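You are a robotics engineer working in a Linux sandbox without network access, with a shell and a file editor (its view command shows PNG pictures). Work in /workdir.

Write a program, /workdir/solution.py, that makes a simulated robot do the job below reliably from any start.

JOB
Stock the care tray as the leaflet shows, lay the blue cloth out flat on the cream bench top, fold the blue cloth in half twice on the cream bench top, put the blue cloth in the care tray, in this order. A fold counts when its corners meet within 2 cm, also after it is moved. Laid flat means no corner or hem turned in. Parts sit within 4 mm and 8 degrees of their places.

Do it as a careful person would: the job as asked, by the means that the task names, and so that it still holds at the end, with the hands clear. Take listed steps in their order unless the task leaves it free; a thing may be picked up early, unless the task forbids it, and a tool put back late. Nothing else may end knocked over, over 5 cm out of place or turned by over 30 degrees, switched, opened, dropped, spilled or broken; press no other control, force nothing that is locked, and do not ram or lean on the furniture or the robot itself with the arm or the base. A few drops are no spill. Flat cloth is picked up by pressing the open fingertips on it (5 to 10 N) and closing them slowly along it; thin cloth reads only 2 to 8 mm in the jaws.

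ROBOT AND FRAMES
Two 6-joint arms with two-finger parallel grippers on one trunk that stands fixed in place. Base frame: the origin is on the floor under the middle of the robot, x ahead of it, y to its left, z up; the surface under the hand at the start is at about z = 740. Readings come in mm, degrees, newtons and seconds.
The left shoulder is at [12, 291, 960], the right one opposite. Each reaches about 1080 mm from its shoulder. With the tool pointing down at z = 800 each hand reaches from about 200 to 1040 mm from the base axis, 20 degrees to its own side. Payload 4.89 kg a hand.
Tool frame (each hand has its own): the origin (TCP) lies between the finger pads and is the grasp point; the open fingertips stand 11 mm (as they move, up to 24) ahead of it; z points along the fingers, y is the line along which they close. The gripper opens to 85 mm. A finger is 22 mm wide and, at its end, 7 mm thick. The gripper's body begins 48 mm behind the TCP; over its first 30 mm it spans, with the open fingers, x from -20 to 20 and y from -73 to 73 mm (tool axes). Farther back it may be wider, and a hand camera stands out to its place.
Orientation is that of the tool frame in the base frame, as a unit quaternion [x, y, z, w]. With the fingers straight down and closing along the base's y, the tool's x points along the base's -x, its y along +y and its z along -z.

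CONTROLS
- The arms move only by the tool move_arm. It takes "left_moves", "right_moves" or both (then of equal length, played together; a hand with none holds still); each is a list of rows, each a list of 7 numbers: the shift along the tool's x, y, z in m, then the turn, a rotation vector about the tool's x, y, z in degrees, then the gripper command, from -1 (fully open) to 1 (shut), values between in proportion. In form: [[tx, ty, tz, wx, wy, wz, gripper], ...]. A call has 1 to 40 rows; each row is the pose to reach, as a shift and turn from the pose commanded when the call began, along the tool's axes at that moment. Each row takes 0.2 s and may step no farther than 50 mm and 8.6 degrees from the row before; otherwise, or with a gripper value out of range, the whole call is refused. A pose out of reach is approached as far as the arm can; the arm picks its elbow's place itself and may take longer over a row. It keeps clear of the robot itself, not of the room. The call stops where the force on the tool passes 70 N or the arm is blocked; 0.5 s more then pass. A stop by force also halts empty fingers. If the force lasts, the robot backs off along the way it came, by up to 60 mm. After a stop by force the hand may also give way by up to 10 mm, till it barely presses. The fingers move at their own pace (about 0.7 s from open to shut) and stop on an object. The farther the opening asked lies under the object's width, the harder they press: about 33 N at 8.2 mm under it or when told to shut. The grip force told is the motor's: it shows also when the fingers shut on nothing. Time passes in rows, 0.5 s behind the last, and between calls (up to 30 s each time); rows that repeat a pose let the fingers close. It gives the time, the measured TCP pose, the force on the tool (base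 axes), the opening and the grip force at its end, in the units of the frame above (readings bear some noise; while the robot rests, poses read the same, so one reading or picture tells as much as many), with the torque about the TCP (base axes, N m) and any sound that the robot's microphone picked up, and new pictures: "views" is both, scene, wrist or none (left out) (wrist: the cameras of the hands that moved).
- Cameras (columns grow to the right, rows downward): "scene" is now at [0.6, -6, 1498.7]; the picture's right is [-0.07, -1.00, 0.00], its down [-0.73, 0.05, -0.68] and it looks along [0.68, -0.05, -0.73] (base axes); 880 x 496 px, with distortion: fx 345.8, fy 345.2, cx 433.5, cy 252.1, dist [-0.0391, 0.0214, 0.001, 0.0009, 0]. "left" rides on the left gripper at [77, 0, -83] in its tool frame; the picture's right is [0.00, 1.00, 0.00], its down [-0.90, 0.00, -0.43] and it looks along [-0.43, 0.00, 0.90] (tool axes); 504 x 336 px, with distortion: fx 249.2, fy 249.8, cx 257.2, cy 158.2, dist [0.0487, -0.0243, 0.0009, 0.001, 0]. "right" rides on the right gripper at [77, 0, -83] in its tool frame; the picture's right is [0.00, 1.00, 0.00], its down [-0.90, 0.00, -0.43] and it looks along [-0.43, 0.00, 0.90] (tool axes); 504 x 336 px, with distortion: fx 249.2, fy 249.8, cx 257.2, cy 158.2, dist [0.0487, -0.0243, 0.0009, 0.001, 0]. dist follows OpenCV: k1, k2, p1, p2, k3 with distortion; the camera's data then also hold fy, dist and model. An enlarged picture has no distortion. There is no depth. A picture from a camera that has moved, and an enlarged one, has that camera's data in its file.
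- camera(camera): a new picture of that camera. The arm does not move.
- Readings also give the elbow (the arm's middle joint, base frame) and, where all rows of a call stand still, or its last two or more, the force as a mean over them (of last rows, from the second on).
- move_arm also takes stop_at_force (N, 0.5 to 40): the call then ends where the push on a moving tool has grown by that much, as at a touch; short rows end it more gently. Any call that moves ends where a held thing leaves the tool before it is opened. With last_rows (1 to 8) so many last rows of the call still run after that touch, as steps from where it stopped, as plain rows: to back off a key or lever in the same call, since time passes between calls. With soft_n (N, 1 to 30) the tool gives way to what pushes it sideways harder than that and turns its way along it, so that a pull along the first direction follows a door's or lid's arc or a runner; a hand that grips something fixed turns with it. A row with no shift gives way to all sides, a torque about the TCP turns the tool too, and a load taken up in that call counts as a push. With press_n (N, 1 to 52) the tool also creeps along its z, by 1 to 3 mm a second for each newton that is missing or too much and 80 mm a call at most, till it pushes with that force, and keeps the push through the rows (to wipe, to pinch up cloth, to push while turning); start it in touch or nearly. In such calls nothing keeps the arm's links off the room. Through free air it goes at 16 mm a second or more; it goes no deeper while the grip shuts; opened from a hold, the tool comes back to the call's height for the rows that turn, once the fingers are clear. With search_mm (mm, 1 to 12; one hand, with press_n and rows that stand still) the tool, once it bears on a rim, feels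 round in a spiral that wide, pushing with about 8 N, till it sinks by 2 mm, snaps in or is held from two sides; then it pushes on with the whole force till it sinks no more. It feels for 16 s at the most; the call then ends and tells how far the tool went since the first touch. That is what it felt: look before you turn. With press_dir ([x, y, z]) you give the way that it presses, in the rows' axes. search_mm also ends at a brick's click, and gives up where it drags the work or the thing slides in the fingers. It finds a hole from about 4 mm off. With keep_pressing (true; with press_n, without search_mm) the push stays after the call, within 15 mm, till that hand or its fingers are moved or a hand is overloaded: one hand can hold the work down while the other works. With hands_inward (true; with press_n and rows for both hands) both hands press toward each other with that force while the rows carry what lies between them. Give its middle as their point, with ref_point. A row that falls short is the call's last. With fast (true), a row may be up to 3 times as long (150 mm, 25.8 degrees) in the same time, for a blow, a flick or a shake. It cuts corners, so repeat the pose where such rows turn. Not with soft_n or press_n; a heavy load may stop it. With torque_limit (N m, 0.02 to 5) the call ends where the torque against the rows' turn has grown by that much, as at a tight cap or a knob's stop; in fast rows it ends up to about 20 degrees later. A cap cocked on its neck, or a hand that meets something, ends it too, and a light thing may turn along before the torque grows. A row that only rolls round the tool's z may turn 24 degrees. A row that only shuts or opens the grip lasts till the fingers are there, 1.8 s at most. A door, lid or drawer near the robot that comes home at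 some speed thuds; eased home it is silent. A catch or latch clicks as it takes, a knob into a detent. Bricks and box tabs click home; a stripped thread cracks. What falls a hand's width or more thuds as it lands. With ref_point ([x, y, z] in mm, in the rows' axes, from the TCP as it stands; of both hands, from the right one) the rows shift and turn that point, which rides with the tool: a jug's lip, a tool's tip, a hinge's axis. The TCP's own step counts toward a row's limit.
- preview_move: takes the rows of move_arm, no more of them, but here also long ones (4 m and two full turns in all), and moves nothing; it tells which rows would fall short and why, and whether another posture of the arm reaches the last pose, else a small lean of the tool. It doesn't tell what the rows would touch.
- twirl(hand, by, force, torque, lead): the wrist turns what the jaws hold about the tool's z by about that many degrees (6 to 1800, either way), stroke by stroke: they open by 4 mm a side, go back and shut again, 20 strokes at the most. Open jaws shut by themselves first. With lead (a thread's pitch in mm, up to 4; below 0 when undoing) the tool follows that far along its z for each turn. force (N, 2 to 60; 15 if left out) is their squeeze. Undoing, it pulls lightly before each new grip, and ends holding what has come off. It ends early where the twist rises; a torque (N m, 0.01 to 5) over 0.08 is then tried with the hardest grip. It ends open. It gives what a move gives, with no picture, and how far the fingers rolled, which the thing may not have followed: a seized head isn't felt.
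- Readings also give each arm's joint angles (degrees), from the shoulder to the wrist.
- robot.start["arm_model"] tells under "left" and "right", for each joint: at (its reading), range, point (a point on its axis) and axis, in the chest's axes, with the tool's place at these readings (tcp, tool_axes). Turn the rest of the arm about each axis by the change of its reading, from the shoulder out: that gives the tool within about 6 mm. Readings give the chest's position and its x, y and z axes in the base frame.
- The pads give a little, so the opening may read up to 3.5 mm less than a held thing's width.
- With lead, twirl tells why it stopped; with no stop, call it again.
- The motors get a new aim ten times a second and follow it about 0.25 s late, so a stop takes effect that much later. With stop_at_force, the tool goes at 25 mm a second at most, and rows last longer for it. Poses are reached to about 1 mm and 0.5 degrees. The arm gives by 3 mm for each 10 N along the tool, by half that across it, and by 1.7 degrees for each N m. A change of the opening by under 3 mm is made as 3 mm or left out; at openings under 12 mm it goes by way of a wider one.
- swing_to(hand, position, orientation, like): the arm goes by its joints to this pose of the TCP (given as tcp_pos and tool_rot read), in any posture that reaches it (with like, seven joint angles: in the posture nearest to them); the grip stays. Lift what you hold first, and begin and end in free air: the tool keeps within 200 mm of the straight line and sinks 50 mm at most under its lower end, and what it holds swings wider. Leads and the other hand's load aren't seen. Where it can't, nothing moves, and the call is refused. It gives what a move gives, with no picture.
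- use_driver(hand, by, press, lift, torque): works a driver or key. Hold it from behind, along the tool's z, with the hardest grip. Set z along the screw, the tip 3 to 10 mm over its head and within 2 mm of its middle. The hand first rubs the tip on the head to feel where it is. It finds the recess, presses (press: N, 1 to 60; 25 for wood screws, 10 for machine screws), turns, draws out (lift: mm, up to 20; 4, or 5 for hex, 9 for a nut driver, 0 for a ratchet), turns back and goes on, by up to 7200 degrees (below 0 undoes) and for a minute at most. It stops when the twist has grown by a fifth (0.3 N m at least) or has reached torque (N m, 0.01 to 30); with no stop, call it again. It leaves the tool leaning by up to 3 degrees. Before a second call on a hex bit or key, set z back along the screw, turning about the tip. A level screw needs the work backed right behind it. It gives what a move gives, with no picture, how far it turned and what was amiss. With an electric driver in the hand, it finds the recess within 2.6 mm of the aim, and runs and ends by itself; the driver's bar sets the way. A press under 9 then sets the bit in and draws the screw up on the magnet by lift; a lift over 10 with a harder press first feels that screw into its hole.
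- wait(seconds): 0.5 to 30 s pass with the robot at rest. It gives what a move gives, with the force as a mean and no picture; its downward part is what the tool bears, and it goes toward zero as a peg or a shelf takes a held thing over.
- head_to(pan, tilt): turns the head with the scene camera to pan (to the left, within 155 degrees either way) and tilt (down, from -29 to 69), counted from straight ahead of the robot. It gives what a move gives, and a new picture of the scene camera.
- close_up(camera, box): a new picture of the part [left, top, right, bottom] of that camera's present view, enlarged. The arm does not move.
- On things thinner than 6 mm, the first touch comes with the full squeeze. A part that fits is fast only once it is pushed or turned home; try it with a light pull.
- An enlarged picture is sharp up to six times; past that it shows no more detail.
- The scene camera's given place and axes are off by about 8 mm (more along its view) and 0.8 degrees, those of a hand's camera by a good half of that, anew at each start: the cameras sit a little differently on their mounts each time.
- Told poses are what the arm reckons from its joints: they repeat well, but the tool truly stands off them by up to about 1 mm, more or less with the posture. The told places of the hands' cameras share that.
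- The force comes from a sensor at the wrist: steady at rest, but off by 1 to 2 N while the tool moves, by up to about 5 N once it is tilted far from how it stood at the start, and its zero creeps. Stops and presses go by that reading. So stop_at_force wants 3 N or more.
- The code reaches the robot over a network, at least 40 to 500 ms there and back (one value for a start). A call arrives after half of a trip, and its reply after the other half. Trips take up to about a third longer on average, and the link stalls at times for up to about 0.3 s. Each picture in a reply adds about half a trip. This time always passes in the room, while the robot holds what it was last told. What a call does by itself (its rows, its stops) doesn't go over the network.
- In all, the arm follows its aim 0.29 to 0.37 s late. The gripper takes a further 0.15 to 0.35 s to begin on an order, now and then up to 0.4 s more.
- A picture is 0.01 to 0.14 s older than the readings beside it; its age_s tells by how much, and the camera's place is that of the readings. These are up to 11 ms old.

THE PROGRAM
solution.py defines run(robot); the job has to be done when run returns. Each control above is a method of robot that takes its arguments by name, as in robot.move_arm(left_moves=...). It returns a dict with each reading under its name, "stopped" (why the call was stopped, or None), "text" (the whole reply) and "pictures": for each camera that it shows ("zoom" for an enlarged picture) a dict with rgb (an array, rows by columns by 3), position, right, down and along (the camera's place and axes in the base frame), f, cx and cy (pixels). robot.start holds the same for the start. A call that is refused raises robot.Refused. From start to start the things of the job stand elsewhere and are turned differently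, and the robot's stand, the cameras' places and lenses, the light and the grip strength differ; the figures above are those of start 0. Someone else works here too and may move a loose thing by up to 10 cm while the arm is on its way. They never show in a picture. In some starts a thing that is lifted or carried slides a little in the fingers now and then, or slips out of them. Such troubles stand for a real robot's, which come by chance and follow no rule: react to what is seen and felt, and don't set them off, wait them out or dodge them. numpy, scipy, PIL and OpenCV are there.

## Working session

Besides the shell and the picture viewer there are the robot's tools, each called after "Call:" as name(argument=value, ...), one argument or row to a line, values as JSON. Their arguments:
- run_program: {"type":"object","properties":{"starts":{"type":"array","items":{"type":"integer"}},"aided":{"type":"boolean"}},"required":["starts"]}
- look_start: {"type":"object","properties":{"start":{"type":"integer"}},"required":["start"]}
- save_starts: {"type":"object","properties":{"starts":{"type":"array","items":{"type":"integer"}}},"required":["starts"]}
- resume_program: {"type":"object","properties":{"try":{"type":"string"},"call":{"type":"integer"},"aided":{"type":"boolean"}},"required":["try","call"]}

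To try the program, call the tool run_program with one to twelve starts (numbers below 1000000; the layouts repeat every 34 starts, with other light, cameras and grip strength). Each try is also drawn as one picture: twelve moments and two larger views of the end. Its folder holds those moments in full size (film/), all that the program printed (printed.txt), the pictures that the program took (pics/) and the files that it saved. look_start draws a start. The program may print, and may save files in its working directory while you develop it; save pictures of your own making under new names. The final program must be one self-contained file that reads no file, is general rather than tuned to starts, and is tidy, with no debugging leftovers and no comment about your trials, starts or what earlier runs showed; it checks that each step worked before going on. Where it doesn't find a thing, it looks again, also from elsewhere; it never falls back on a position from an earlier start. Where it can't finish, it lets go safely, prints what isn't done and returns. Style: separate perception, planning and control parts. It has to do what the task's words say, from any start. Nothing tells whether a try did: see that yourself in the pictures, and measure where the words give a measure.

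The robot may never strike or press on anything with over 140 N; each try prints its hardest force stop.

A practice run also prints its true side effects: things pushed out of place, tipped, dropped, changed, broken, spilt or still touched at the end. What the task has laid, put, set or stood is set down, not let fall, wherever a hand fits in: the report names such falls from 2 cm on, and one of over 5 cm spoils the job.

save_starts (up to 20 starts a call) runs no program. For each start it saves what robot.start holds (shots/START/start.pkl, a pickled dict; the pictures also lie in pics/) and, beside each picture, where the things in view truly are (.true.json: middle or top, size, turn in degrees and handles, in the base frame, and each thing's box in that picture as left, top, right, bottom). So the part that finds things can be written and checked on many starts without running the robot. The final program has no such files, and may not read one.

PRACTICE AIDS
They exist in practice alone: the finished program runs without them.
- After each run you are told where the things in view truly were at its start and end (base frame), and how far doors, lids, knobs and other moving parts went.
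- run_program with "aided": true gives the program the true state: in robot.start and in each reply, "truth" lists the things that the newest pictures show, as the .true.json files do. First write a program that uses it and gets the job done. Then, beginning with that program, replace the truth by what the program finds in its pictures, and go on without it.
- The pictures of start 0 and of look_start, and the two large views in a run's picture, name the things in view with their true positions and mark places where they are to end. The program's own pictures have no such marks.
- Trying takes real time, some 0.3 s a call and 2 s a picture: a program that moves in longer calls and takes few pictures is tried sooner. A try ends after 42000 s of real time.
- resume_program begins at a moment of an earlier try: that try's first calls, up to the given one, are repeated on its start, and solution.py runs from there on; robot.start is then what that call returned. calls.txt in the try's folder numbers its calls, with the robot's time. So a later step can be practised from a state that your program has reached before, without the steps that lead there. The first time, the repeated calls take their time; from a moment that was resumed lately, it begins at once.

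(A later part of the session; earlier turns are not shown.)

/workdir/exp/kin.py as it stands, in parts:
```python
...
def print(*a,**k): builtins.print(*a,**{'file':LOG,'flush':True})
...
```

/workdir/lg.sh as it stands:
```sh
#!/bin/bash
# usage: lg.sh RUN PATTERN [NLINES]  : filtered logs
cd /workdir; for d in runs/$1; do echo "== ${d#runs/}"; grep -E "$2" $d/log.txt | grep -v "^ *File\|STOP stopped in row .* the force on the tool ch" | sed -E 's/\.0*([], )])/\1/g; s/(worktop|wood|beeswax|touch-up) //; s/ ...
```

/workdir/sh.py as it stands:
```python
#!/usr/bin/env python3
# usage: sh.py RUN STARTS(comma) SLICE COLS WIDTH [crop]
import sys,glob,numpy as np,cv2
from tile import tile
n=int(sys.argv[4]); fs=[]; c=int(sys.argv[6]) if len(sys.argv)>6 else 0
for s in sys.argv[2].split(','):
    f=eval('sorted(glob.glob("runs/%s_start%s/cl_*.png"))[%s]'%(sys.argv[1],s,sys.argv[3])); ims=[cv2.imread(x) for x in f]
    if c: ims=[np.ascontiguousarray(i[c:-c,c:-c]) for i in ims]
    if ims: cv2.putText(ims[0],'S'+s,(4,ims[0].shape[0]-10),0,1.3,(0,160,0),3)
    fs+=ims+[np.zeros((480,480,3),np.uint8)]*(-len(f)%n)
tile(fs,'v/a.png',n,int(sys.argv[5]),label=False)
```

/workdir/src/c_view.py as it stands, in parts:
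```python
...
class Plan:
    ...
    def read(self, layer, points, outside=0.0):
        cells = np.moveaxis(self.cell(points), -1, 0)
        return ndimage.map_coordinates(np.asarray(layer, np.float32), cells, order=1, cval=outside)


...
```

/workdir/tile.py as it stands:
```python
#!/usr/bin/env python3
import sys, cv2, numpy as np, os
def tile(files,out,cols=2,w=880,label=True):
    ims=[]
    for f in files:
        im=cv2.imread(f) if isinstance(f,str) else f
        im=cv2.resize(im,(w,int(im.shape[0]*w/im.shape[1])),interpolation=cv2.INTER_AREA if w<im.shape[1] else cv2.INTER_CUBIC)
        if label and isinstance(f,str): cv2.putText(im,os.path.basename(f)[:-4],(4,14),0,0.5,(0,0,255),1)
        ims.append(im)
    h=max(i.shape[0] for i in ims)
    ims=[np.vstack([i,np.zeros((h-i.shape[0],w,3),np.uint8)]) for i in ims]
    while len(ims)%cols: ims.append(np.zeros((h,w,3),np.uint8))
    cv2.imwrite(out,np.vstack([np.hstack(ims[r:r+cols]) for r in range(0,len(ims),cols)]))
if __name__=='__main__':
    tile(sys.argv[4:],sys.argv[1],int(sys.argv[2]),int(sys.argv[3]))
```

Call:
run_program(
  starts=[12,13,14,15,16,17,18,19,20,21,22,23],
  aided=true,
)

```text
start 12: the program ran to its end; ended at 557 s after 330 calls; force stops 0; side effects: none; picture: runs/056_start12/film.png
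truly, at the start (base frame, mm): care tray middle [716.0, -210.0, 760.0], turned -100.0 degrees; worktop oil bottle middle [566.0, -492.0, 793.0], turned 49.0 degrees; wood soap bottle middle [714.0, -458.0, 789.0], turned -42.0 degrees; beeswax jar middle [818.0, -490.0, 766.0], turned 66.0 degrees; touch-up stick middle [884.0, -255.0, 775.0], turned 49.0 degrees; touch-up pen middle [889.0, -192.0, 776.0], turned -90.0 degrees; blue cloth middle [691.0, 133.0, 760.0], its own corners [[640.0, 230.0, 745.0], [685.0, 139.0, 741.0], [811.0, 82.0, 741.0], [640.0, 160.0, 781.0]], 19% lying open; cream bench top top [930.0, -50.0, 740.0], turned -90.0 degrees; care tray top [724.0, -165.0, 746.0], turned -100.0 degrees
truly, at the end (base frame, mm): care tray middle [716.0, -210.0, 760.0], turned -100.0 degrees; worktop oil bottle middle [774.0, -327.0, 799.0], turned -100.0 degrees; wood soap bottle middle [724.0, -319.0, 795.0], turned -99.0 degrees; beeswax jar middle [666.0, -309.0, 772.0], turned -102.0 degrees; blue cloth middle [659.0, 158.0, 741.0], its own corners [[512.0, 6.0, 736.0], [804.0, 18.0, 750.0], [806.0, 305.0, 742.0], [512.0, 296.0, 736.0]], 98% lying open; cream bench top top [930.0, -50.0, 740.0], turned -90.0 degrees; care tray top [724.0, -165.0, 746.0], turned -100.0 degrees

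start 13: the program ran to its end; ended at 917 s after 486 calls; force stops 0; side effects: none; picture: runs/056_start13/film.png
truly, at the start (base frame, mm): care tray middle [709.0, -177.0, 760.0], turned -90.0 degrees; worktop oil bottle middle [970.0, -208.0, 793.0], turned -32.0 degrees; wood soap bottle middle [912.0, -358.0, 789.0], turned 169.0 degrees; beeswax jar middle [664.0, -490.0, 766.0], turned -114.0 degrees; touch-up stick middle [894.0, -156.0, 775.0], turned 111.0 degrees; touch-up pen middle [868.0, -28.0, 776.0], turned -86.0 degrees; blue cloth middle [813.0, 200.0, 758.0], its own corners [[817.0, 321.0, 741.0], [808.0, 217.0, 741.0], [904.0, 99.0, 749.0], [750.0, 234.0, 741.0]], 26% lying open; cream bench top top [980.0, 0.0, 740.0], turned -90.0 degrees; care tray top [709.0, -131.0, 746.0], turned -90.0 degrees
truly, at the end (base frame, mm): care tray middle [709.0, -177.0, 760.0], turned -90.0 degrees; worktop oil bottle middle [788.0, -281.0, 799.0], turned -88.0 degrees; wood soap bottle middle [735.0, -282.0, 795.0], turned -88.0 degrees; beeswax jar middle [679.0, -282.0, 772.0], turned -88.0 degrees; touch-up stick middle [622.0, -257.0, 781.0], turned 72.0 degrees; touch-up pen middle [623.0, -308.0, 782.0], turned -67.0 degrees; blue cloth middle [688.0, -126.0, 749.0], its own corners [[628.0, -205.0, 749.0], [625.0, -193.0, 759.0], [611.0, -192.0, 747.0], [610.0, -187.0, 753.0]], 28% lying open; cream bench top top [980.0, 0.0, 740.0], turned -90.0 degrees; care tray top [709.0, -131.0, 746.0], turned -90.0 degrees

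start 14: the program ran to its end; ended at 747 s after 444 calls; force stops 0; side effects: none; picture: runs/056_start14/film.png
truly, at the start (base frame, mm): care tray middle [663.0, -263.0, 760.0], turned -96.0 degrees; worktop oil bottle middle [871.0, -542.0, 793.0], turned 33.0 degrees; wood soap bottle middle [858.0, -295.0, 789.0], turned -65.0 degrees; beeswax jar middle [879.0, -377.0, 766.0], turned -159.0 degrees; touch-up stick middle [883.0, -167.0, 775.0], turned 80.0 degrees; touch-up pen middle [844.0, -133.0, 776.0], turned -64.0 degrees; blue cloth middle [760.0, 69.0, 760.0], its own corners [[729.0, 179.0, 741.0], [771.0, 80.0, 741.0], [855.0, -23.0, 741.0], [703.0, 84.0, 775.0]], 20% lying open; cream bench top top [880.0, -100.0, 740.0], turned -90.0 degrees; care tray top [667.0, -218.0, 746.0], turned -96.0 degrees
truly, at the end (base frame, mm): care tray middle [663.0, -263.0, 760.0], turned -96.0 degrees; worktop oil bottle middle [729.0, -376.0, 799.0], turned -96.0 degrees; wood soap bottle middle [677.0, -370.0, 795.0], turned -95.0 degrees; beeswax jar middle [621.0, -365.0, 772.0], turned -93.0 degrees; touch-up stick middle [568.0, -332.0, 781.0], turned 60.0 degrees; touch-up pen middle [562.0, -384.0, 782.0], turned -43.0 degrees; blue cloth middle [651.0, -219.0, 749.0], its own corners [[572.0, -278.0, 747.0], [576.0, -283.0, 750.0], [579.0, -277.0, 754.0], [569.0, -275.0, 747.0]], 26% lying open; cream bench top top [880.0, -100.0, 740.0], turned -90.0 degrees; care tray top [667.0, -218.0, 746.0], turned -96.0 degrees

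start 15: the program ran to its end; ended at 548 s after 362 calls; force stops 0; side effects: none; picture: runs/056_start15/film.png
truly, at the start (base frame, mm): care tray middle [615.0, 207.0, 760.0], turned 81.0 degrees; worktop oil bottle middle [714.0, -143.0, 793.0], turned -107.0 degrees; wood soap bottle middle [710.0, -39.0, 789.0], turned 119.0 degrees; beeswax jar middle [527.0, -154.0, 766.0], turned -32.0 degrees; touch-up stick middle [818.0, 283.0, 775.0], turned -41.0 degrees; touch-up pen middle [823.0, 229.0, 776.0], turned -93.0 degrees; blue cloth middle [636.0, 548.0, 760.0], its own corners [[619.0, 662.0, 743.0], [633.0, 566.0, 741.0], [742.0, 457.0, 741.0], [592.0, 597.0, 776.0]], 19% lying open; cream bench top top [830.0, 350.0, 740.0], turned -90.0 degrees; care tray top [608.0, 161.0, 746.0], turned 81.0 degrees
truly, at the end (base frame, mm): care tray middle [615.0, 207.0, 760.0], turned 81.0 degrees; worktop oil bottle middle [553.0, 323.0, 799.0], turned 79.0 degrees; wood soap bottle middle [607.0, 314.0, 795.0], turned 82.0 degrees; blue cloth middle [558.0, -152.0, 741.0], its own corners [[406.0, -294.0, 744.0], [411.0, -6.0, 735.0], [706.0, -3.0, 744.0], [697.0, -288.0, 753.0]], 98% lying open

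start 16: the program ran to its end; ended at 867 s after 499 calls; force stops 0; side effects: none; picture: runs/056_start16/film.png
truly, at the start (base frame, mm): care tray middle [685.0, -122.0, 760.0], turned -93.0 degrees; worktop oil bottle middle [910.0, -194.0, 793.0], turned 123.0 degrees; wood soap bottle middle [608.0, -414.0, 789.0], turned -29.0 degrees; beeswax jar middle [851.0, -406.0, 766.0], turned 21.0 degrees; touch-up stick middle [952.0, -28.0, 775.0], turned -70.0 degrees; touch-up pen middle [884.0, -6.0, 776.0], turned -95.0 degrees; blue cloth middle [736.0, 265.0, 758.0], its own corners [[757.0, 384.0, 743.0], [738.0, 289.0, 741.0], [772.0, 124.0, 741.0], [650.0, 302.0, 741.0]], 29% lying open; cream bench top top [930.0, 50.0, 740.0], turned -90.0 degrees; care tray top [688.0, -76.0, 746.0], turned -93.0 degrees
truly, at the end (base frame, mm): care tray middle [685.0, -122.0, 760.0], turned -93.0 degrees; worktop oil bottle middle [757.0, -231.0, 799.0], turned -89.0 degrees; wood soap bottle middle [706.0, -229.0, 795.0], turned -92.0 degrees; beeswax jar middle [648.0, -225.0, 772.0], turned -96.0 degrees; blue cloth middle [774.0, 298.0, 743.0], its own corners [[969.0, 306.0, 759.0], [772.0, 122.0, 741.0], [570.0, 304.0, 741.0], [770.0, 494.0, 744.0]], 94% lying open; care tray top [688.0, -76.0, 746.0], turned -93.0 degrees

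start 17: the program ran to its end; ended at 543 s after 328 calls; force stops 0; side effects: none; picture: runs/056_start17/film.png
truly, at the start (base frame, mm): care tray middle [711.0, -68.0, 760.0], turned -96.0 degrees; worktop oil bottle middle [886.0, -84.0, 793.0], turned 92.0 degrees; wood soap bottle middle [936.0, -363.0, 789.0], turned -163.0 degrees; beeswax jar middle [611.0, -400.0, 766.0], turned -79.0 degrees; touch-up stick middle [806.0, -286.0, 775.0], turned -104.0 degrees; touch-up pen middle [911.0, -40.0, 776.0], turned -90.0 degrees; blue cloth middle [773.0, 264.0, 757.0], its own corners [[754.0, 379.0, 741.0], [772.0, 283.0, 741.0], [868.0, 176.0, 741.0], [698.0, 277.0, 741.0]], 27% lying open; cream bench top top [930.0, 100.0, 740.0], turned -90.0 degrees; care tray top [715.0, -22.0, 746.0], turned -96.0 degrees
truly, at the end (base frame, mm): care tray middle [711.0, -68.0, 760.0], turned -96.0 degrees; worktop oil bottle middle [777.0, -180.0, 799.0], turned -94.0 degrees; wood soap bottle middle [726.0, -174.0, 795.0], turned -98.0 degrees; beeswax jar middle [669.0, -168.0, 772.0], turned -93.0 degrees; touch-up stick middle [615.0, -137.0, 781.0], turned -144.0 degrees; blue cloth middle [657.0, 292.0, 741.0], its own corners [[512.0, 143.0, 735.0], [516.0, 431.0, 729.0], [802.0, 445.0, 744.0], [803.0, 155.0, 741.0]], 97% lying open; cream bench top top [930.0, 100.0, 740.0], turned -90.0 degrees; care tray top [715.0, -22.0, 746.0], turned -96.0 degrees

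start 18: the program ran to its end; ended at 759 s after 460 calls; force stops 0; side effects: none; picture: runs/056_start18/film.png
truly, at the start (base frame, mm): care tray middle [647.0, -68.0, 760.0], turned -85.0 degrees; worktop oil bottle middle [609.0, -445.0, 793.0], turned 5.0 degrees; wood soap bottle middle [810.0, -253.0, 789.0], turned 132.0 degrees; beeswax jar middle [861.0, -142.0, 766.0], turned -107.0 degrees; touch-up stick middle [934.0, 119.0, 775.0], turned 89.0 degrees; touch-up pen middle [806.0, 9.0, 776.0], turned -84.0 degrees; blue cloth middle [713.0, 307.0, 759.0], its own corners [[680.0, 428.0, 745.0], [694.0, 324.0, 741.0], [824.0, 250.0, 741.0], [650.0, 310.0, 770.0]], 20% lying open; cream bench top top [880.0, 100.0, 740.0], turned -90.0 degrees; care tray top [643.0, -22.0, 746.0], turned -85.0 degrees
truly, at the end (base frame, mm): care tray middle [647.0, -68.0, 760.0], turned -85.0 degrees; worktop oil bottle middle [733.0, -166.0, 799.0], turned -85.0 degrees; wood soap bottle middle [681.0, -171.0, 795.0], turned -85.0 degrees; beeswax jar middle [625.0, -176.0, 772.0], turned -85.0 degrees; touch-up stick middle [566.0, -154.0, 781.0], turned 59.0 degrees; touch-up pen middle [571.0, -206.0, 782.0], turned -64.0 degrees; blue cloth middle [627.0, -24.0, 749.0], its own corners [[561.0, -103.0, 747.0], [563.0, -102.0, 747.0], [571.0, -99.0, 755.0], [574.0, -105.0, 749.0]], 27% lying open; cream bench top top [880.0, 100.0, 740.0], turned -90.0 degrees; care tray top [643.0, -22.0, 746.0], turned -85.0 degrees

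start 19: the program ran to its end; ended at 647 s after 363 calls; force stops 0; side effects: none; picture: runs/056_start19/film.png
truly, at the start (base frame, mm): care tray middle [635.0, -97.0, 760.0], turned -97.0 degrees; worktop oil bottle middle [857.0, -147.0, 793.0], turned -96.0 degrees; wood soap bottle middle [632.0, -427.0, 789.0], turned 51.0 degrees; beeswax jar middle [868.0, -320.0, 766.0], turned 155.0 degrees; touch-up stick middle [764.0, -293.0, 775.0], turned 88.0 degrees; touch-up pen middle [815.0, -71.0, 776.0], turned -60.0 degrees; blue cloth middle [753.0, 251.0, 758.0], its own corners [[743.0, 372.0, 741.0], [746.0, 266.0, 741.0], [828.0, 121.0, 741.0], [688.0, 266.0, 747.0]], 21% lying open; cream bench top top [880.0, 50.0, 740.0], turned -90.0 degrees; care tray top [641.0, -51.0, 746.0], turned -97.0 degrees
truly, at the end (base frame, mm): care tray middle [635.0, -97.0, 760.0], turned -97.0 degrees; worktop oil bottle middle [699.0, -211.0, 799.0], turned -100.0 degrees; wood soap bottle middle [648.0, -205.0, 795.0], turned -96.0 degrees; beeswax jar middle [591.0, -198.0, 772.0], turned -92.0 degrees; blue cloth middle [607.0, 269.0, 741.0], its own corners [[469.0, 119.0, 727.0], [464.0, 410.0, 731.0], [750.0, 419.0, 741.0], [758.0, 126.0, 742.0]], 97% lying open; cream bench top top [880.0, 50.0, 740.0], turned -90.0 degrees; care tray top [641.0, -51.0, 746.0], turned -97.0 degrees

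start 20: the program ran to its end; ended at 424 s after 285 calls; force stops 0; side effects: none; picture: runs/056_start20/film.png
truly, at the start (base frame, mm): care tray middle [668.0, -93.0, 760.0], turned -86.0 degrees; worktop oil bottle middle [775.0, -347.0, 793.0], turned 77.0 degrees; wood soap bottle middle [661.0, -421.0, 789.0], turned -62.0 degrees; beeswax jar middle [866.0, -207.0, 766.0], turned -35.0 degrees; touch-up stick middle [926.0, -28.0, 775.0], turned 29.0 degrees; touch-up pen middle [842.0, -16.0, 776.0], turned -116.0 degrees; blue cloth middle [706.0, 282.0, 758.0], its own corners [[662.0, 395.0, 742.0], [666.0, 292.0, 741.0], [807.0, 206.0, 741.0], [695.0, 300.0, 788.0]], 20% lying open; cream bench top top [880.0, 100.0, 740.0], turned -90.0 degrees; care tray top [664.0, -47.0, 746.0], turned -86.0 degrees
truly, at the end (base frame, mm): care tray middle [668.0, -93.0, 760.0], turned -86.0 degrees; worktop oil bottle middle [752.0, -192.0, 799.0], turned -85.0 degrees; wood soap bottle middle [701.0, -196.0, 795.0], turned -83.0 degrees; beeswax jar middle [643.0, -199.0, 772.0], turned -86.0 degrees; touch-up stick middle [585.0, -178.0, 781.0], turned 17.0 degrees; blue cloth middle [608.0, 254.0, 741.0], its own corners [[755.0, 104.0, 746.0], [469.0, 112.0, 726.0], [460.0, 405.0, 736.0], [756.0, 396.0, 743.0]], 98% lying open; cream bench top top [880.0, 100.0, 740.0], turned -90.0 degrees; care tray top [664.0, -47.0, 746.0], turned -86.0 degrees

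start 21: the program ran to its end; ended at 901 s after 492 calls; force stops 0; side effects: none; picture: runs/056_start21/film.png
truly, at the start (base frame, mm): care tray middle [719.0, -208.0, 760.0], turned -88.0 degrees; worktop oil bottle middle [918.0, -223.0, 793.0], turned 65.0 degrees; wood soap bottle middle [923.0, -364.0, 789.0], turned 163.0 degrees; beeswax jar middle [881.0, -543.0, 766.0], turned -172.0 degrees; touch-up stick middle [947.0, -435.0, 775.0], turned -14.0 degrees; touch-up pen middle [878.0, -42.0, 776.0], turned -128.0 degrees; blue cloth middle [733.0, 95.0, 757.0], its own corners [[714.0, 196.0, 741.0], [712.0, 107.0, 741.0], [818.0, -15.0, 741.0], [658.0, 106.0, 741.0]], 27% lying open; cream bench top top [980.0, -50.0, 740.0], turned -90.0 degrees; care tray top [717.0, -162.0, 746.0], turned -88.0 degrees
truly, at the end (base frame, mm): care tray middle [719.0, -208.0, 760.0], turned -88.0 degrees; worktop oil bottle middle [800.0, -310.0, 799.0], turned -87.0 degrees; wood soap bottle middle [748.0, -312.0, 795.0], turned -86.0 degrees; beeswax jar middle [691.0, -314.0, 772.0], turned -86.0 degrees; touch-up stick middle [635.0, -290.0, 781.0], turned -34.0 degrees; touch-up pen middle [638.0, -342.0, 782.0], turned -97.0 degrees; blue cloth middle [697.0, -164.0, 751.0], its own corners [[634.0, -237.0, 763.0], [637.0, -228.0, 768.0], [625.0, -235.0, 749.0], [637.0, -239.0, 762.0]], 26% lying open; cream bench top top [980.0, -50.0, 740.0], turned -90.0 degrees; care tray top [717.0, -162.0, 746.0], turned -88.0 degrees

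start 22: the program ran to its end; ended at 866 s after 482 calls; force stops 0; side effects: none; picture: runs/056_start22/film.png
truly, at the start (base frame, mm): care tray middle [620.0, -55.0, 760.0], turned -92.0 degrees; worktop oil bottle middle [656.0, -374.0, 793.0], turned -167.0 degrees; wood soap bottle middle [616.0, -313.0, 789.0], turned -157.0 degrees; beeswax jar middle [785.0, -132.0, 766.0], turned 170.0 degrees; touch-up stick middle [877.0, -283.0, 775.0], turned 53.0 degrees; touch-up pen middle [837.0, 94.0, 776.0], turned -124.0 degrees; blue cloth middle [666.0, 302.0, 759.0], its own corners [[624.0, 400.0, 741.0], [667.0, 316.0, 742.0], [777.0, 214.0, 741.0], [610.0, 310.0, 741.0]], 24% lying open; care tray top [621.0, -9.0, 746.0], turned -92.0 degrees
truly, at the end (base frame, mm): care tray middle [620.0, -55.0, 760.0], turned -92.0 degrees; worktop oil bottle middle [694.0, -161.0, 799.0], turned -91.0 degrees; wood soap bottle middle [642.0, -160.0, 795.0], turned -92.0 degrees; beeswax jar middle [585.0, -158.0, 772.0], turned -90.0 degrees; touch-up stick middle [531.0, -131.0, 781.0], turned 23.0 degrees; touch-up pen middle [528.0, -184.0, 782.0], turned 146.0 degrees; blue cloth middle [601.0, -10.0, 749.0], its own corners [[523.0, -71.0, 751.0], [521.0, -71.0, 747.0], [538.0, -78.0, 753.0], [538.0, -79.0, 748.0]], 27% lying open; cream bench top top [880.0, 100.0, 740.0], turned -90.0 degrees; care tray top [621.0, -9.0, 746.0], turned -92.0 degrees

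start 23: the program ran to its end; ended at 527 s after 359 calls; force stops 0; side effects: none; picture: runs/056_start23/film.png
truly, at the start (base frame, mm): care tray middle [715.0, -145.0, 760.0], turned -91.0 degrees; worktop oil bottle middle [835.0, -386.0, 793.0], turned 118.0 degrees; wood soap bottle middle [723.0, -399.0, 789.0], turned -140.0 degrees; beeswax jar middle [670.0, -497.0, 766.0], turned 68.0 degrees; touch-up stick middle [594.0, -420.0, 775.0], turned -148.0 degrees; touch-up pen middle [968.0, -9.0, 776.0], turned -101.0 degrees; blue cloth middle [733.0, 216.0, 757.0], its own corners [[729.0, 344.0, 741.0], [713.0, 223.0, 741.0], [794.0, 100.0, 741.0], [685.0, 229.0, 755.0]], 19% lying open; cream bench top top [930.0, 0.0, 740.0], turned -90.0 degrees; care tray top [715.0, -99.0, 746.0], turned -91.0 degrees
truly, at the end (base frame, mm): care tray middle [715.0, -145.0, 760.0], turned -91.0 degrees; worktop oil bottle middle [791.0, -251.0, 799.0], turned -93.0 degrees; wood soap bottle middle [739.0, -250.0, 795.0], turned -91.0 degrees; beeswax jar middle [681.0, -249.0, 772.0], turned -86.0 degrees; touch-up stick middle [627.0, -224.0, 781.0], turned -168.0 degrees; blue cloth middle [657.0, 192.0, 741.0], its own corners [[508.0, 336.0, 744.0], [802.0, 333.0, 741.0], [803.0, 41.0, 741.0], [514.0, 47.0, 731.0]], 96% lying open; cream bench top top [930.0, 0.0, 740.0], turned -90.0 degrees; care tray top [715.0, -99.0, 746.0], turned -91.0 degrees
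```

```bash
cd /workdir; cat > sp.py <<'P'
#!/usr/bin/env python3
# usage: sp.py RUN : spreading history
import re,sys,glob,numpy as np
for d in sorted(glob.glob('runs/%s_start*'%sys.argv[1])):
    out=[]; L=open(d+'/log.txt').read().split('\n')
    for l in L:
        t=l.split()
        if len(t)<3: continue
        if t[2]=='TRUE':
            C=np.array(eval(t[-1])); out.append('%s:%s'%(t[3][2:] or '100',','.join('%d'%(z-740) for z in C[:,2])) if float(t[3])>0.85 else t[3][2:])
        if t[2] in('TRAIL','FLAT'): out.append({'TRAIL':'T','FLAT':'FLAT'+t[1]}[t[2]])
        if t[2]=='SMOOTH': out.append('m'+''.join(t[4:6]).strip('()'))
        if t[2]=='SPREAD' and t[-1]=='True': out.append('S')
        if t[2]=='FLAT': break
    print(d.split('start')[1],' '.join(out[:int(sys.argv[2]) if len(sys.argv)>2 else 40]),[l[-40:] for l in L if re.match(r'\S*(Trouble|Error|Refused)',l)])
P
chmod +x sp.py; ./sp.py 056; W=170 ./lg.sh '056_start1[2579] runs/056_start2[03]' 'CLASP|scooped|clasped|LOST|SHORT|STOP' 4
```

```text
12 19 T 26 T 38 S 66 S 94:1,12,3,2 m21 97:1,11,2,2 m30 98:1,13,2,2 m10 98:1,10,2,2 FLAT#288 ["the hands do not get to the bench's edge"]
13 26 T 35 S 47 S 49 S 76 S 91:2,1,15,6 m30 95:1,1,14,4 m21 97:1,1,8,4 m01 96:1,1,7,4 m30 97:1,1,8,4 FLAT#349 []
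14 20 T 38 S 41 S 62 S 93:7,3,8,1 m01 97:5,1,7,1 m32 98:5,1,4,1 FLAT#304 []
15 19 T 50 S 70 S 71 S 69 T 39 S 60 S 82 S 94:22,2,4,13 m03 98:16,2,5,13 m21 98:16,1,4,13 FLAT#331 ["the hands do not get to the bench's edge"]
16 29 S 32 S 35 S 68 S 78 S 80 S 82 m03 91:16,1,1,1 m23 94:17,1,1,1 m10 98:14,1,1,1 m23 96:14,1,1,1 S 92:18,1,1,1 m03 98:16,1,1,-17 m12 98:16,1,1,1 m12 98:16,1,1,1 S 92:18,1,1,1 m32 96:18,1,1,-12 m12 96:17,1,1,6 m12 97:18,1,1,6 m03 98:16,1,1,2 S ['.Trouble: the cloth is not laid out flat']
17 27 T 49 S 60 S 91:8,1,13,1 m10 98:8,1,7,1 m10 97:7,1,9,1 m23 98:7,1,4,1 m03 99:7,1,4,1 FLAT#300 ["the hands do not get to the bench's edge"]
18 20 T 30 T 32 T 43 S 44 S 89:19,1,10,1 m12 95:18,1,4,2 m03 97:13,1,6,2 m32 96:13,1,6,1 m12 97:13,1,5,1 FLAT#320 []
19 21 T 45 T 47 S 83 m21 87:1,1,1,6 S 76 S 93:1,1,1,3 m23 99:1,1,1,1 m10 99:1,1,1,1 m03 00:1,1,1,1 m23 99:1,1,1,2 FLAT#332 ["the hands do not get to the bench's edge"]
20 20 T 43 S 93:10,1,3,4 m30 98:5,1,3,2 m21 99:6,1,2,2 FLAT#254 ["the hands do not get to the bench's edge"]
21 27 T 50 S 55 S 56 S 34 S 57 S 77 S 93:10,6,1,1 m23 98:10,6,1,1 m10 99:7,5,1,1 FLAT#358 []
22 24 T 39 S 59 S 90:1,2,7,1 m32 96:1,2,5,1 m12 97:1,2,3,1 m32 96:1,2,3,1 S 94:1,5,4,1 m32 96:1,4,3,1 m12 99:1,2,1,1 m03 99:1,2,2,1 FLAT#345 []
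23 19 T 38 S 55 S 53 S 93:19,1,1,1 m03 97:13,1,1,1 m12 98:14,1,1,1 m32 98:14,1,1,1 m12 99:14,1,1,1 FLAT#328 ["the hands do not get to the bench's edge"]
== 056_start12
543 #324 CLASP 5 [[-15,344],[-16,59],[277,66],[274,353]] true [[-17,55,-4],[274,68,10],[276,355,2],[-18,345,-4]]
557 #330    SHORT {'left': '[-26.1,-0.6,20.3]', 'right': '[-26.8,1.1,11.9]'} (left hand out of reach, approached as far as the arm can: row 1 (row 1: joint 4 at its end (
== 056_start15
535 #356 CLASP 53.9 [[-18,-360],[-29,-641],[262,-645],[274,-360]] true [[-32,-641,5],[-21,-354,-6],[274,-357,4],[259,-642,13]]
548 #362    SHORT {'left': '[-23.3,-0.5,-20.6]', 'right': '[-15.8,0.1,-24.5]'} (left hand out of reach, approached as far as the arm can: row 6 (row 6: the arm would meet
== 056_start17
530 #322 CLASP 30 [[-12,328],[-16,45],[270,54],[272,343]] true [[-17,43,-5],[-13,331,-11],[273,345,4],[274,55,1]]
543 #328    SHORT {'left': '[-21.5,-1.1,21.9]', 'right': '[-26.4,0.5,13.3]'} (left hand out of reach, approached as far as the arm can: row 1 (row 1: joint 4 at its end (
== 056_start19
632 #357 CLASP 52.3 [[-13,358],[-8,73],[277,78],[268,367]] true [[-10,70,-13],[-15,361,-9],[271,370,1],[279,77,2]]
647 #363    SHORT {'left': '[-27.1,1,13.3]', 'right': '[-26.2,-0.3,3.9]'} (left hand out of reach, approached as far as the arm can: row 2 (row 2: the arm would meet the 
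== 056_start20
410 #279 CLASP 48.3 [[-17,303],[-6,15],[277,6],[276,295]] true [[276,4,6],[-10,12,-14],[-19,305,-4],[277,296,3]]
424 #285    SHORT {'left': '[-27.4,0.2,13.6]', 'right': '[-27,0.1,4]'} (left hand out of reach, approached as far as the arm can: row 2 (row 2: the arm would meet the rob
== 056_start23
106 #92    STOP stopped in row 4 (right hand): the held thing left the tool; the commanded pose is now the measured one
106 #92 LOST 22.9
516 #353 CLASP 9 [[-19,335],[-12,51],[272,45],[269,331]] true [[-22,335,4],[272,333,1],[274,41,1],[-15,46,-9]]
527 #359    SHORT {'left': '[-26.7,-1.1,20.5]', 'right': '[-27.1,0.2,12.2]'} (left hand out of reach, approached as far as the arm can: row 1 (row 1: joint 4 at its end (
```

```bash
cd /workdir && grep -h SHORT runs/056_start{12,15,19}/log.txt | cut -c60-700; W=170 ./lg.sh '056_start1[348] runs/056_start2[12]' 'CLASP|scooped|clasped|down|at \[|GAP (fold|stow)' 30 | sed -E 's/^[0-9]+ #[0-9]+ //; s/ sil .*//; s/CLASP [0-9.]+ \S+ true/lay/'
```

```text
'[-26.8,1.1,11.9]'} (left hand out of reach, approached as far as the arm can: row 1 (row 1: joint 4 at its end (1 is at the shoulder); short by 9.0 mm and 0.0 degrees) left joints allow a turn about the tool's z of: [80.0, -260.0] right joints allow a turn about the tool's z of: [60.0, -290.0])
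 '[-15.8,0.1,-24.5]'} (left hand out of reach, approached as far as the arm can: row 6 (row 6: the arm would meet the robot's body; short by 8.0 mm and 0.0 degrees) left joints allow a turn about the tool's z of: [120.0, -220.0] right joints allow a turn about the tool's z of: [60.0, -290.0])
-26.2,-0.3,3.9]'} (left hand out of reach, approached as far as the arm can: row 2 (row 2: the arm would meet the robot's body; short by 9.0 mm and 0.0 degrees) left joints allow a turn about the tool's z of: [80.0, -260.0] right joints allow a turn about the tool's z of: [40.0, -300.0])
== 056_start13
down [0.2,0.2,-0] [0.6,-0.5,0.7]
down [-0.5,-0.4,-0.4] [0.3,0.6,0.7]
down [0.1,0.1,-0.3] [0.5,0.6,0.9]
down [0.9,-0.5,0.1] [0.4,0.8,0.3]
down [0.5,0.3,0.1] [0.7,0.6,0.3]
lay [[-15,29,-11],[273,28,1],[271,315,5],[-19,318,-9]]
scooped (0/26 0/26) [[-14,28,14],[273,28,1],[271,315,5],[-14,314,22]]
clasped ((1.80 1.72) (1.80 3.41)) [[-19,29,13],[273,29,1],[270,315,5],[-21,314,13]]
down [[248,29,29],[281,29,1],[274,314,3],[258,307,31]]
GAP fold ((13 [10,-5,7]) (9 [1,-2,9]))
at [[296,29,10],[295,31,1],[271,316,1],[281,311,8]]
lay [[-19,30,8],[-13,27,-5],[278,44,1],[272,33,7]]
scooped (-10/26 0/26) [[-8,33,25],[-9,26,10],[278,44,1],[272,33,7]]
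clasped ((2.10 1.59) (2.40 3.94)) [[-18,29,12],[-13,27,9],[278,44,1],[272,33,7]]
down [[252,40,27],[252,37,23],[282,44,1],[278,33,1]]
GAP fold 17 [2,3,0,1] [[-5,-11,0],[7,-8,1],[-4,-11,13]]
at [[291,34,2],[280,31,14],[284,42,1],[279,31,1]]
lay [[-18,15,-3],[-23,28,8],[-11,23,-3],[-21,28,-5]]
scooped (-10/26 0/26) [[-13,16,19],[-16,31,26],[-7,24,10],[-17,29,17]]
clasped ((3.10 3.10) (3.80 3.24)) [[-20,18,12],[-23,30,16],[-12,26,8],[-22,31,13]]
GAP stow 26 [2,0,3,1] [[17,-13,2],[-1,5,6],[14,-1,12]]
== 056_start14
down [0.2,-0.1,0.1] [0.9,0.3,0.1]
down [-0.4,-0.2,0] [0.8,0.7,1]
down [0.5,-0.8,0.4] [1.3,0.6,0]
down [0,0.1,0.2] [1,1,0.5]
down [0.1,-0.6,0.1] [1,0.3,1]
lay [[-19,329,2],[-14,40,-6],[271,37,4],[277,327,1]]
scooped (10/40 0/40) [[-12,332,14],[-11,42,15],[271,37,4],[277,327,1]]
clasped ((1.60 1.75) (1.60 2.05)) [[-15,330,15],[-13,42,15],[270,37,5],[276,327,1]]
down [[264,325,29],[256,34,28],[275,35,1],[276,327,1]]
GAP fold ((8 [7,-1,3]) (4 [2,0,4]))
at [[284,326,4],[277,36,5],[275,36,1],[277,327,1]]
lay [[275,36,2],[-17,44,5],[-16,45,-1],[277,44,1]]
scooped (-10/40 0/40) [[275,36,2],[-10,44,16],[-7,45,12],[277,44,1]]
clasped ((2.10 1.24) (2.30 4.69)) [[275,36,2],[-16,46,19],[-10,46,13],[276,43,1]]
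down [[278,36,4],[261,38,29],[259,37,24],[279,43,1]]
GAP fold 12 [0,3,1,2] [[1,7,0],[4,-1,2],[-4,-1,7]]
at [[282,37,1],[286,36,3],[278,36,8],[283,44,1]]
lay [[-16,56,-4],[-19,53,-1],[-19,60,4],[-9,55,-3]]
scooped (-10/40 -0/40) [[-12,57,14],[-15,53,16],[-11,61,23],[-5,55,9]]
clasped ((5.50 6.06) (3.90 3.62)) [[-14,58,14],[-16,54,17],[-16,61,18],[-8,57,8]]
GAP stow 12 [0,3,1,2] [[-3,3,0],[4,-5,3],[7,1,7]]
== 056_start18
down [0.6,0.3,-0.2] [-0.3,0.4,0.4]
down [-0.3,-0.5,0.2] [0.2,0.1,0.5]
down [0.2,0.1,-0] [0.1,0.2,1.1]
down [-0.7,-0.4,-0.2] [0.6,0.1,0.5]
down [-0.6,-0.3,0.1] [0.1,0.4,0.6]
lay [[-22,315,3],[270,313,1],[273,24,5],[-19,30,-4]]
scooped (40/40 10/40) [[-4,317,21],[270,313,1],[273,24,5],[-11,30,12]]
clasped ((2.30 2.27) (1.60 1.76)) [[-16,318,16],[270,313,1],[273,24,5],[-13,31,14]]
down [[257,310,31],[273,312,1],[278,23,4],[255,23,25]]
GAP fold ((7 [7,-2,0]) (9 [-2,3,8]))
at [[279,311,1],[272,313,1],[284,23,5],[282,26,13]]
lay [[277,36,1],[278,43,1],[-14,42,-8],[-16,46,4]]
scooped (10/46 20/26) [[277,36,1],[278,43,1],[-12,42,16],[-8,48,23]]
clasped ((2.30 4.21) (2 2.72)) [[273,39,1],[274,46,1],[-15,42,11],[-15,45,12]]
down [[277,40,1],[276,47,1],[254,41,27],[254,45,26]]
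GAP fold 10 [0,1,3,2] [[-1,7,0],[1,6,1],[-3,2,8]]
at [[277,39,1],[276,46,1],[274,41,9],[278,45,2]]
lay [[-16,39,-5],[-10,40,-5],[-17,44,6],[-12,38,0]]
scooped (10/52 10/33) [[-14,38,12],[-6,40,8],[-12,43,17],[-9,37,11]]
clasped ((3.50 9) (3.90 2.83)) [[-16,41,13],[-10,41,8],[-16,45,14],[-12,39,12]]
GAP stow 13 [0,1,3,2] [[2,1,0],[13,-2,2],[10,4,8]]
== 056_start21
down [0.1,-0.3,1] [-0.1,0.2,0.6]
down [-0.2,0,0.5] [0,0,0.4]
down [0.3,-0.1,-0] [-0.4,0.1,0.8]
down [0.4,0.4,-0.3] [-0.2,-0.1,1.9]
down [0.4,-0.1,-0.2] [-0.5,-0.1,1.4]
lay [[-19,46,7],[272,45,5],[278,338,1],[-19,334,-1]]
scooped (-0/26 10/26) [[-8,45,16],[272,45,5],[278,338,1],[-16,334,11]]
clasped ((1.70 1.01) (1.70 1.37)) [[-11,45,10],[272,45,5],[277,339,1],[-18,332,13]]
down [[255,47,21],[272,46,5],[290,337,3],[265,337,29]]
GAP fold ((9 [-6,-1,7]) (10 [1,2,10]))
at [[272,48,11],[271,46,1],[292,337,1],[286,336,8]]
lay [[-18,36,8],[-17,36,-1],[276,26,1],[275,31,7]]
scooped (-0/26 10/26) [[-8,35,19],[-10,37,13],[277,26,1],[275,31,7]]
clasped ((2.10 2.32) (2.10 1.27)) [[-16,36,12],[-13,37,10],[275,27,1],[274,32,7]]
down [[255,27,26],[255,29,24],[283,27,1],[282,32,10]]
GAP fold 12 [2,0,3,1] [[-1,-1,2],[2,4,2],[-9,-0,6]]
at [[285,29,3],[277,30,7],[286,30,1],[288,34,3]]
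lay [[-19,45,-0],[-19,52,5],[-18,44,-1],[-13,42,1]]
scooped (-10/26 -0/26) [[-16,45,13],[-14,53,17],[-11,43,11],[-9,42,11]]
clasped ((3.10 5.72) (3.10 4.12)) [[-18,47,15],[-17,54,15],[-16,45,13],[-12,44,12]]
GAP stow 24 [2,3,0,1] [[12,-4,13],[9,-2,14],[12,7,19]]
== 056_start22
down [0.2,0.5,-0.1] [0.1,0.4,1.2]
down [0.4,0.5,0.3] [0.6,0.4,1]
down [-0,0.4,0] [0.2,0.2,0.4]
down [0.5,0.1,-0.2] [0,-0.4,2]
down [-0.7,-0.2,-0.4] [0.1,-0.8,-0.3]
lay [[-19,344,-3],[277,338,2],[270,47,2],[-15,55,-10]]
scooped (40/40 10/33) [[-13,343,14],[277,338,2],[270,47,2],[-12,54,9]]
clasped ((1.70 5.19) (1.70 3.13)) [[-18,340,18],[275,339,2],[270,47,2],[-13,53,11]]
down [[261,335,29],[281,339,2],[269,47,2],[249,46,23]]
GAP fold ((7 [0,-2,7]) (12 [3,3,11]))
at [[282,337,8],[282,339,1],[277,47,1],[280,50,12]]
lay [[274,34,8],[277,34,1],[-17,44,-5],[-18,42,7]]
scooped (10/52 20/26) [[274,34,9],[277,34,1],[-15,44,11],[-12,45,21]]
clasped ((2.40 6.15) (2.40 3.54)) [[271,37,8],[273,36,1],[-16,46,10],[-17,47,11]]
down [[272,39,7],[274,38,1],[251,42,26],[252,44,27]]
GAP fold 9 [1,0,3,2] [[-1,1,1],[3,5,1],[2,4,8]]
at [[272,37,2],[273,36,1],[275,40,9],[276,41,2]]
lay [[-22,32,-5],[-17,31,-14],[-21,29,3],[-17,28,-3]]
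scooped (10/46 10/33) [[-19,33,15],[-19,33,14],[-16,32,19],[-16,30,14]]
clasped ((4.10 8.67) (4.10 2.07)) [[-20,33,15],[-20,32,14],[-19,31,17],[-17,29,14]]
GAP stow 19 [1,3,0,2] [[17,-8,1],[2,0,4],[17,-7,6]]
```

```bash
cd /workdir && grep -l preview_move exp/*.py; grep -n -B6 -A8 preview_move runs/052_start10/solution.py | cut -c1-200 | head -50; head -c 1500 runs/052_start10/log.txt; echo; W=120 ./lg.sh 056_start16 FACT 14 | cut -d' ' -f2-; ./sh.py 056 16 6:20 7 250
```

```text
exp/e8.py
exp/m1.py
  435 #7 TRUE 0.98 [[507.,284.,741.],[722.,483.,741.],[921.,279.,746.],[718.,77.,741.]]
  435 #7 FACT 1.01 0.98 sides [285.,283.,289.,291.] skew -11.2 blunt [5.,2.,2.,1.]
  435 #7 SMOOTH -45.6
  444 #11 agrees 0 100
  456 #18 TRUE 0.99 [[513.,275.,742.],[730.,466.,741.],[929.,257.,743.],[715.,59.,741.]]
  456 #18 FACT 1.01 0.99 sides [288.,286.,286.,292.] skew -10.3 blunt [5.,4.,1.,1.]
  456 #18 FLAT
  456 #18 SHIFT 149.8 22.0 ((0.00 0.00) (0.00 0.00))
  465 #22 agrees 0 188
  482 #29 TRUE 0.97 [[459.,92.,731.],[470.,385.,738.],[748.,388.,744.],[752.,98.,741.]]
  482 #29 FACT 0.99 0.97 sides [290.,285.,277.,286.] skew 9.05 blunt [4.,5.,2.,3.]
  482 #29 edge 23 [-2.8,176.8,-0.] 0.13 [0.3,0.4]
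  482 #29 GAP shifted ((278 [278.,4.,6.]) (290 [-5.,290.,3.])) sil [290.,280.,291.,292.] [285.,277.,286.,290.] 3.87 0.99
  482 #29 SHIFT 179.8 4.84 ((0.00 0.00) (0.00 0.00))
  489 #33 agrees 0 192
  501 #40 TRUE 0.93 [[464.,87.,716.],[466.,378.,719.],[743.,385.,744.],[747.,97.,741.]]
  501 #40 FACT 0.96 0.93 sides [277.,283.,274.,279.] skew 8.42 blunt [4.,6.,3.,9.]
  501 #40 edge 23 [0.,195.3,0.] 0.01 [0.2,0.3]
  501 #40 GAP shifted ((278 [277.,8.,25.]) (284 [283.,11.,25.])) sil [289.,275.,289.,279.] [283.,274.,279.,277.] 4.05 0.96
  501 #40 SHIFT 179.9 1.43 ((0.00 0.00) (0.00 0.00))
  508 #44 agrees 1 197
  520 #51 TRUE 0.90 [[465.,89.,702.],[472.,378.,706.],[731.,384.,744.],[733.,96.,741.]]
  520 #51 FACT 0.91 0.90 sides [263.,283.,257.,281.] skew 8.10 blunt [3.,6.,4.,7.]
  520 #51 edge
056_start16
#309 FACT 0.96 0.94 sides [265,292,255,285] skew 22 blunt [4,5,2,10]
#324 FACT 0.99 0.98 sides [283,286,259,292] skew 18.9 blunt [4,5,2,11]
#336 FACT 0.98 0.96 sides [284,287,260,287] skew 18.6 blunt [4,5,4,12]
#350 FACT 0.95 0.92 sides [263,285,264,276] skew 36 blunt [5,13,-2,9]
#365 FACT 1 0.98 sides [265,291,276,290] skew 21.7 blunt [4,12,-0,12]
#377 FACT 1 0.98 sides [263,287,287,286] skew 15.1 blunt [5,16,-0,8]
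#389 FACT 1 0.98 sides [272,280,287,286] skew 12.7 blunt [6,24,-0,7]
#403 FACT 0.95 0.92 sides [265,282,281,256] skew 33.2 blunt [6,12,2,6]
#418 FACT 0.99 0.96 sides [265,289,277,281] skew 17.7 blunt [5,13,-1,12]
#430 FACT 0.99 0.96 sides [260,289,288,280] skew 13.2 blunt [5,12,-1,8]
#442 FACT 0.99 0.97 sides [263,288,286,284] skew 15.6 blunt [5,12,-1,8]
#463 FACT 1 0.98 sides [264,291,292,288] skew 8.02 blunt [5,13,-0,6]
#477 FACT 0.94 0.92 sides [268,279,272,284] skew 7.11 blunt [5,12,-3,1]
#489 FACT 0.99 0.96 sides [273,278,286,284] skew 7.21 blunt [5,21,-1,1]
```

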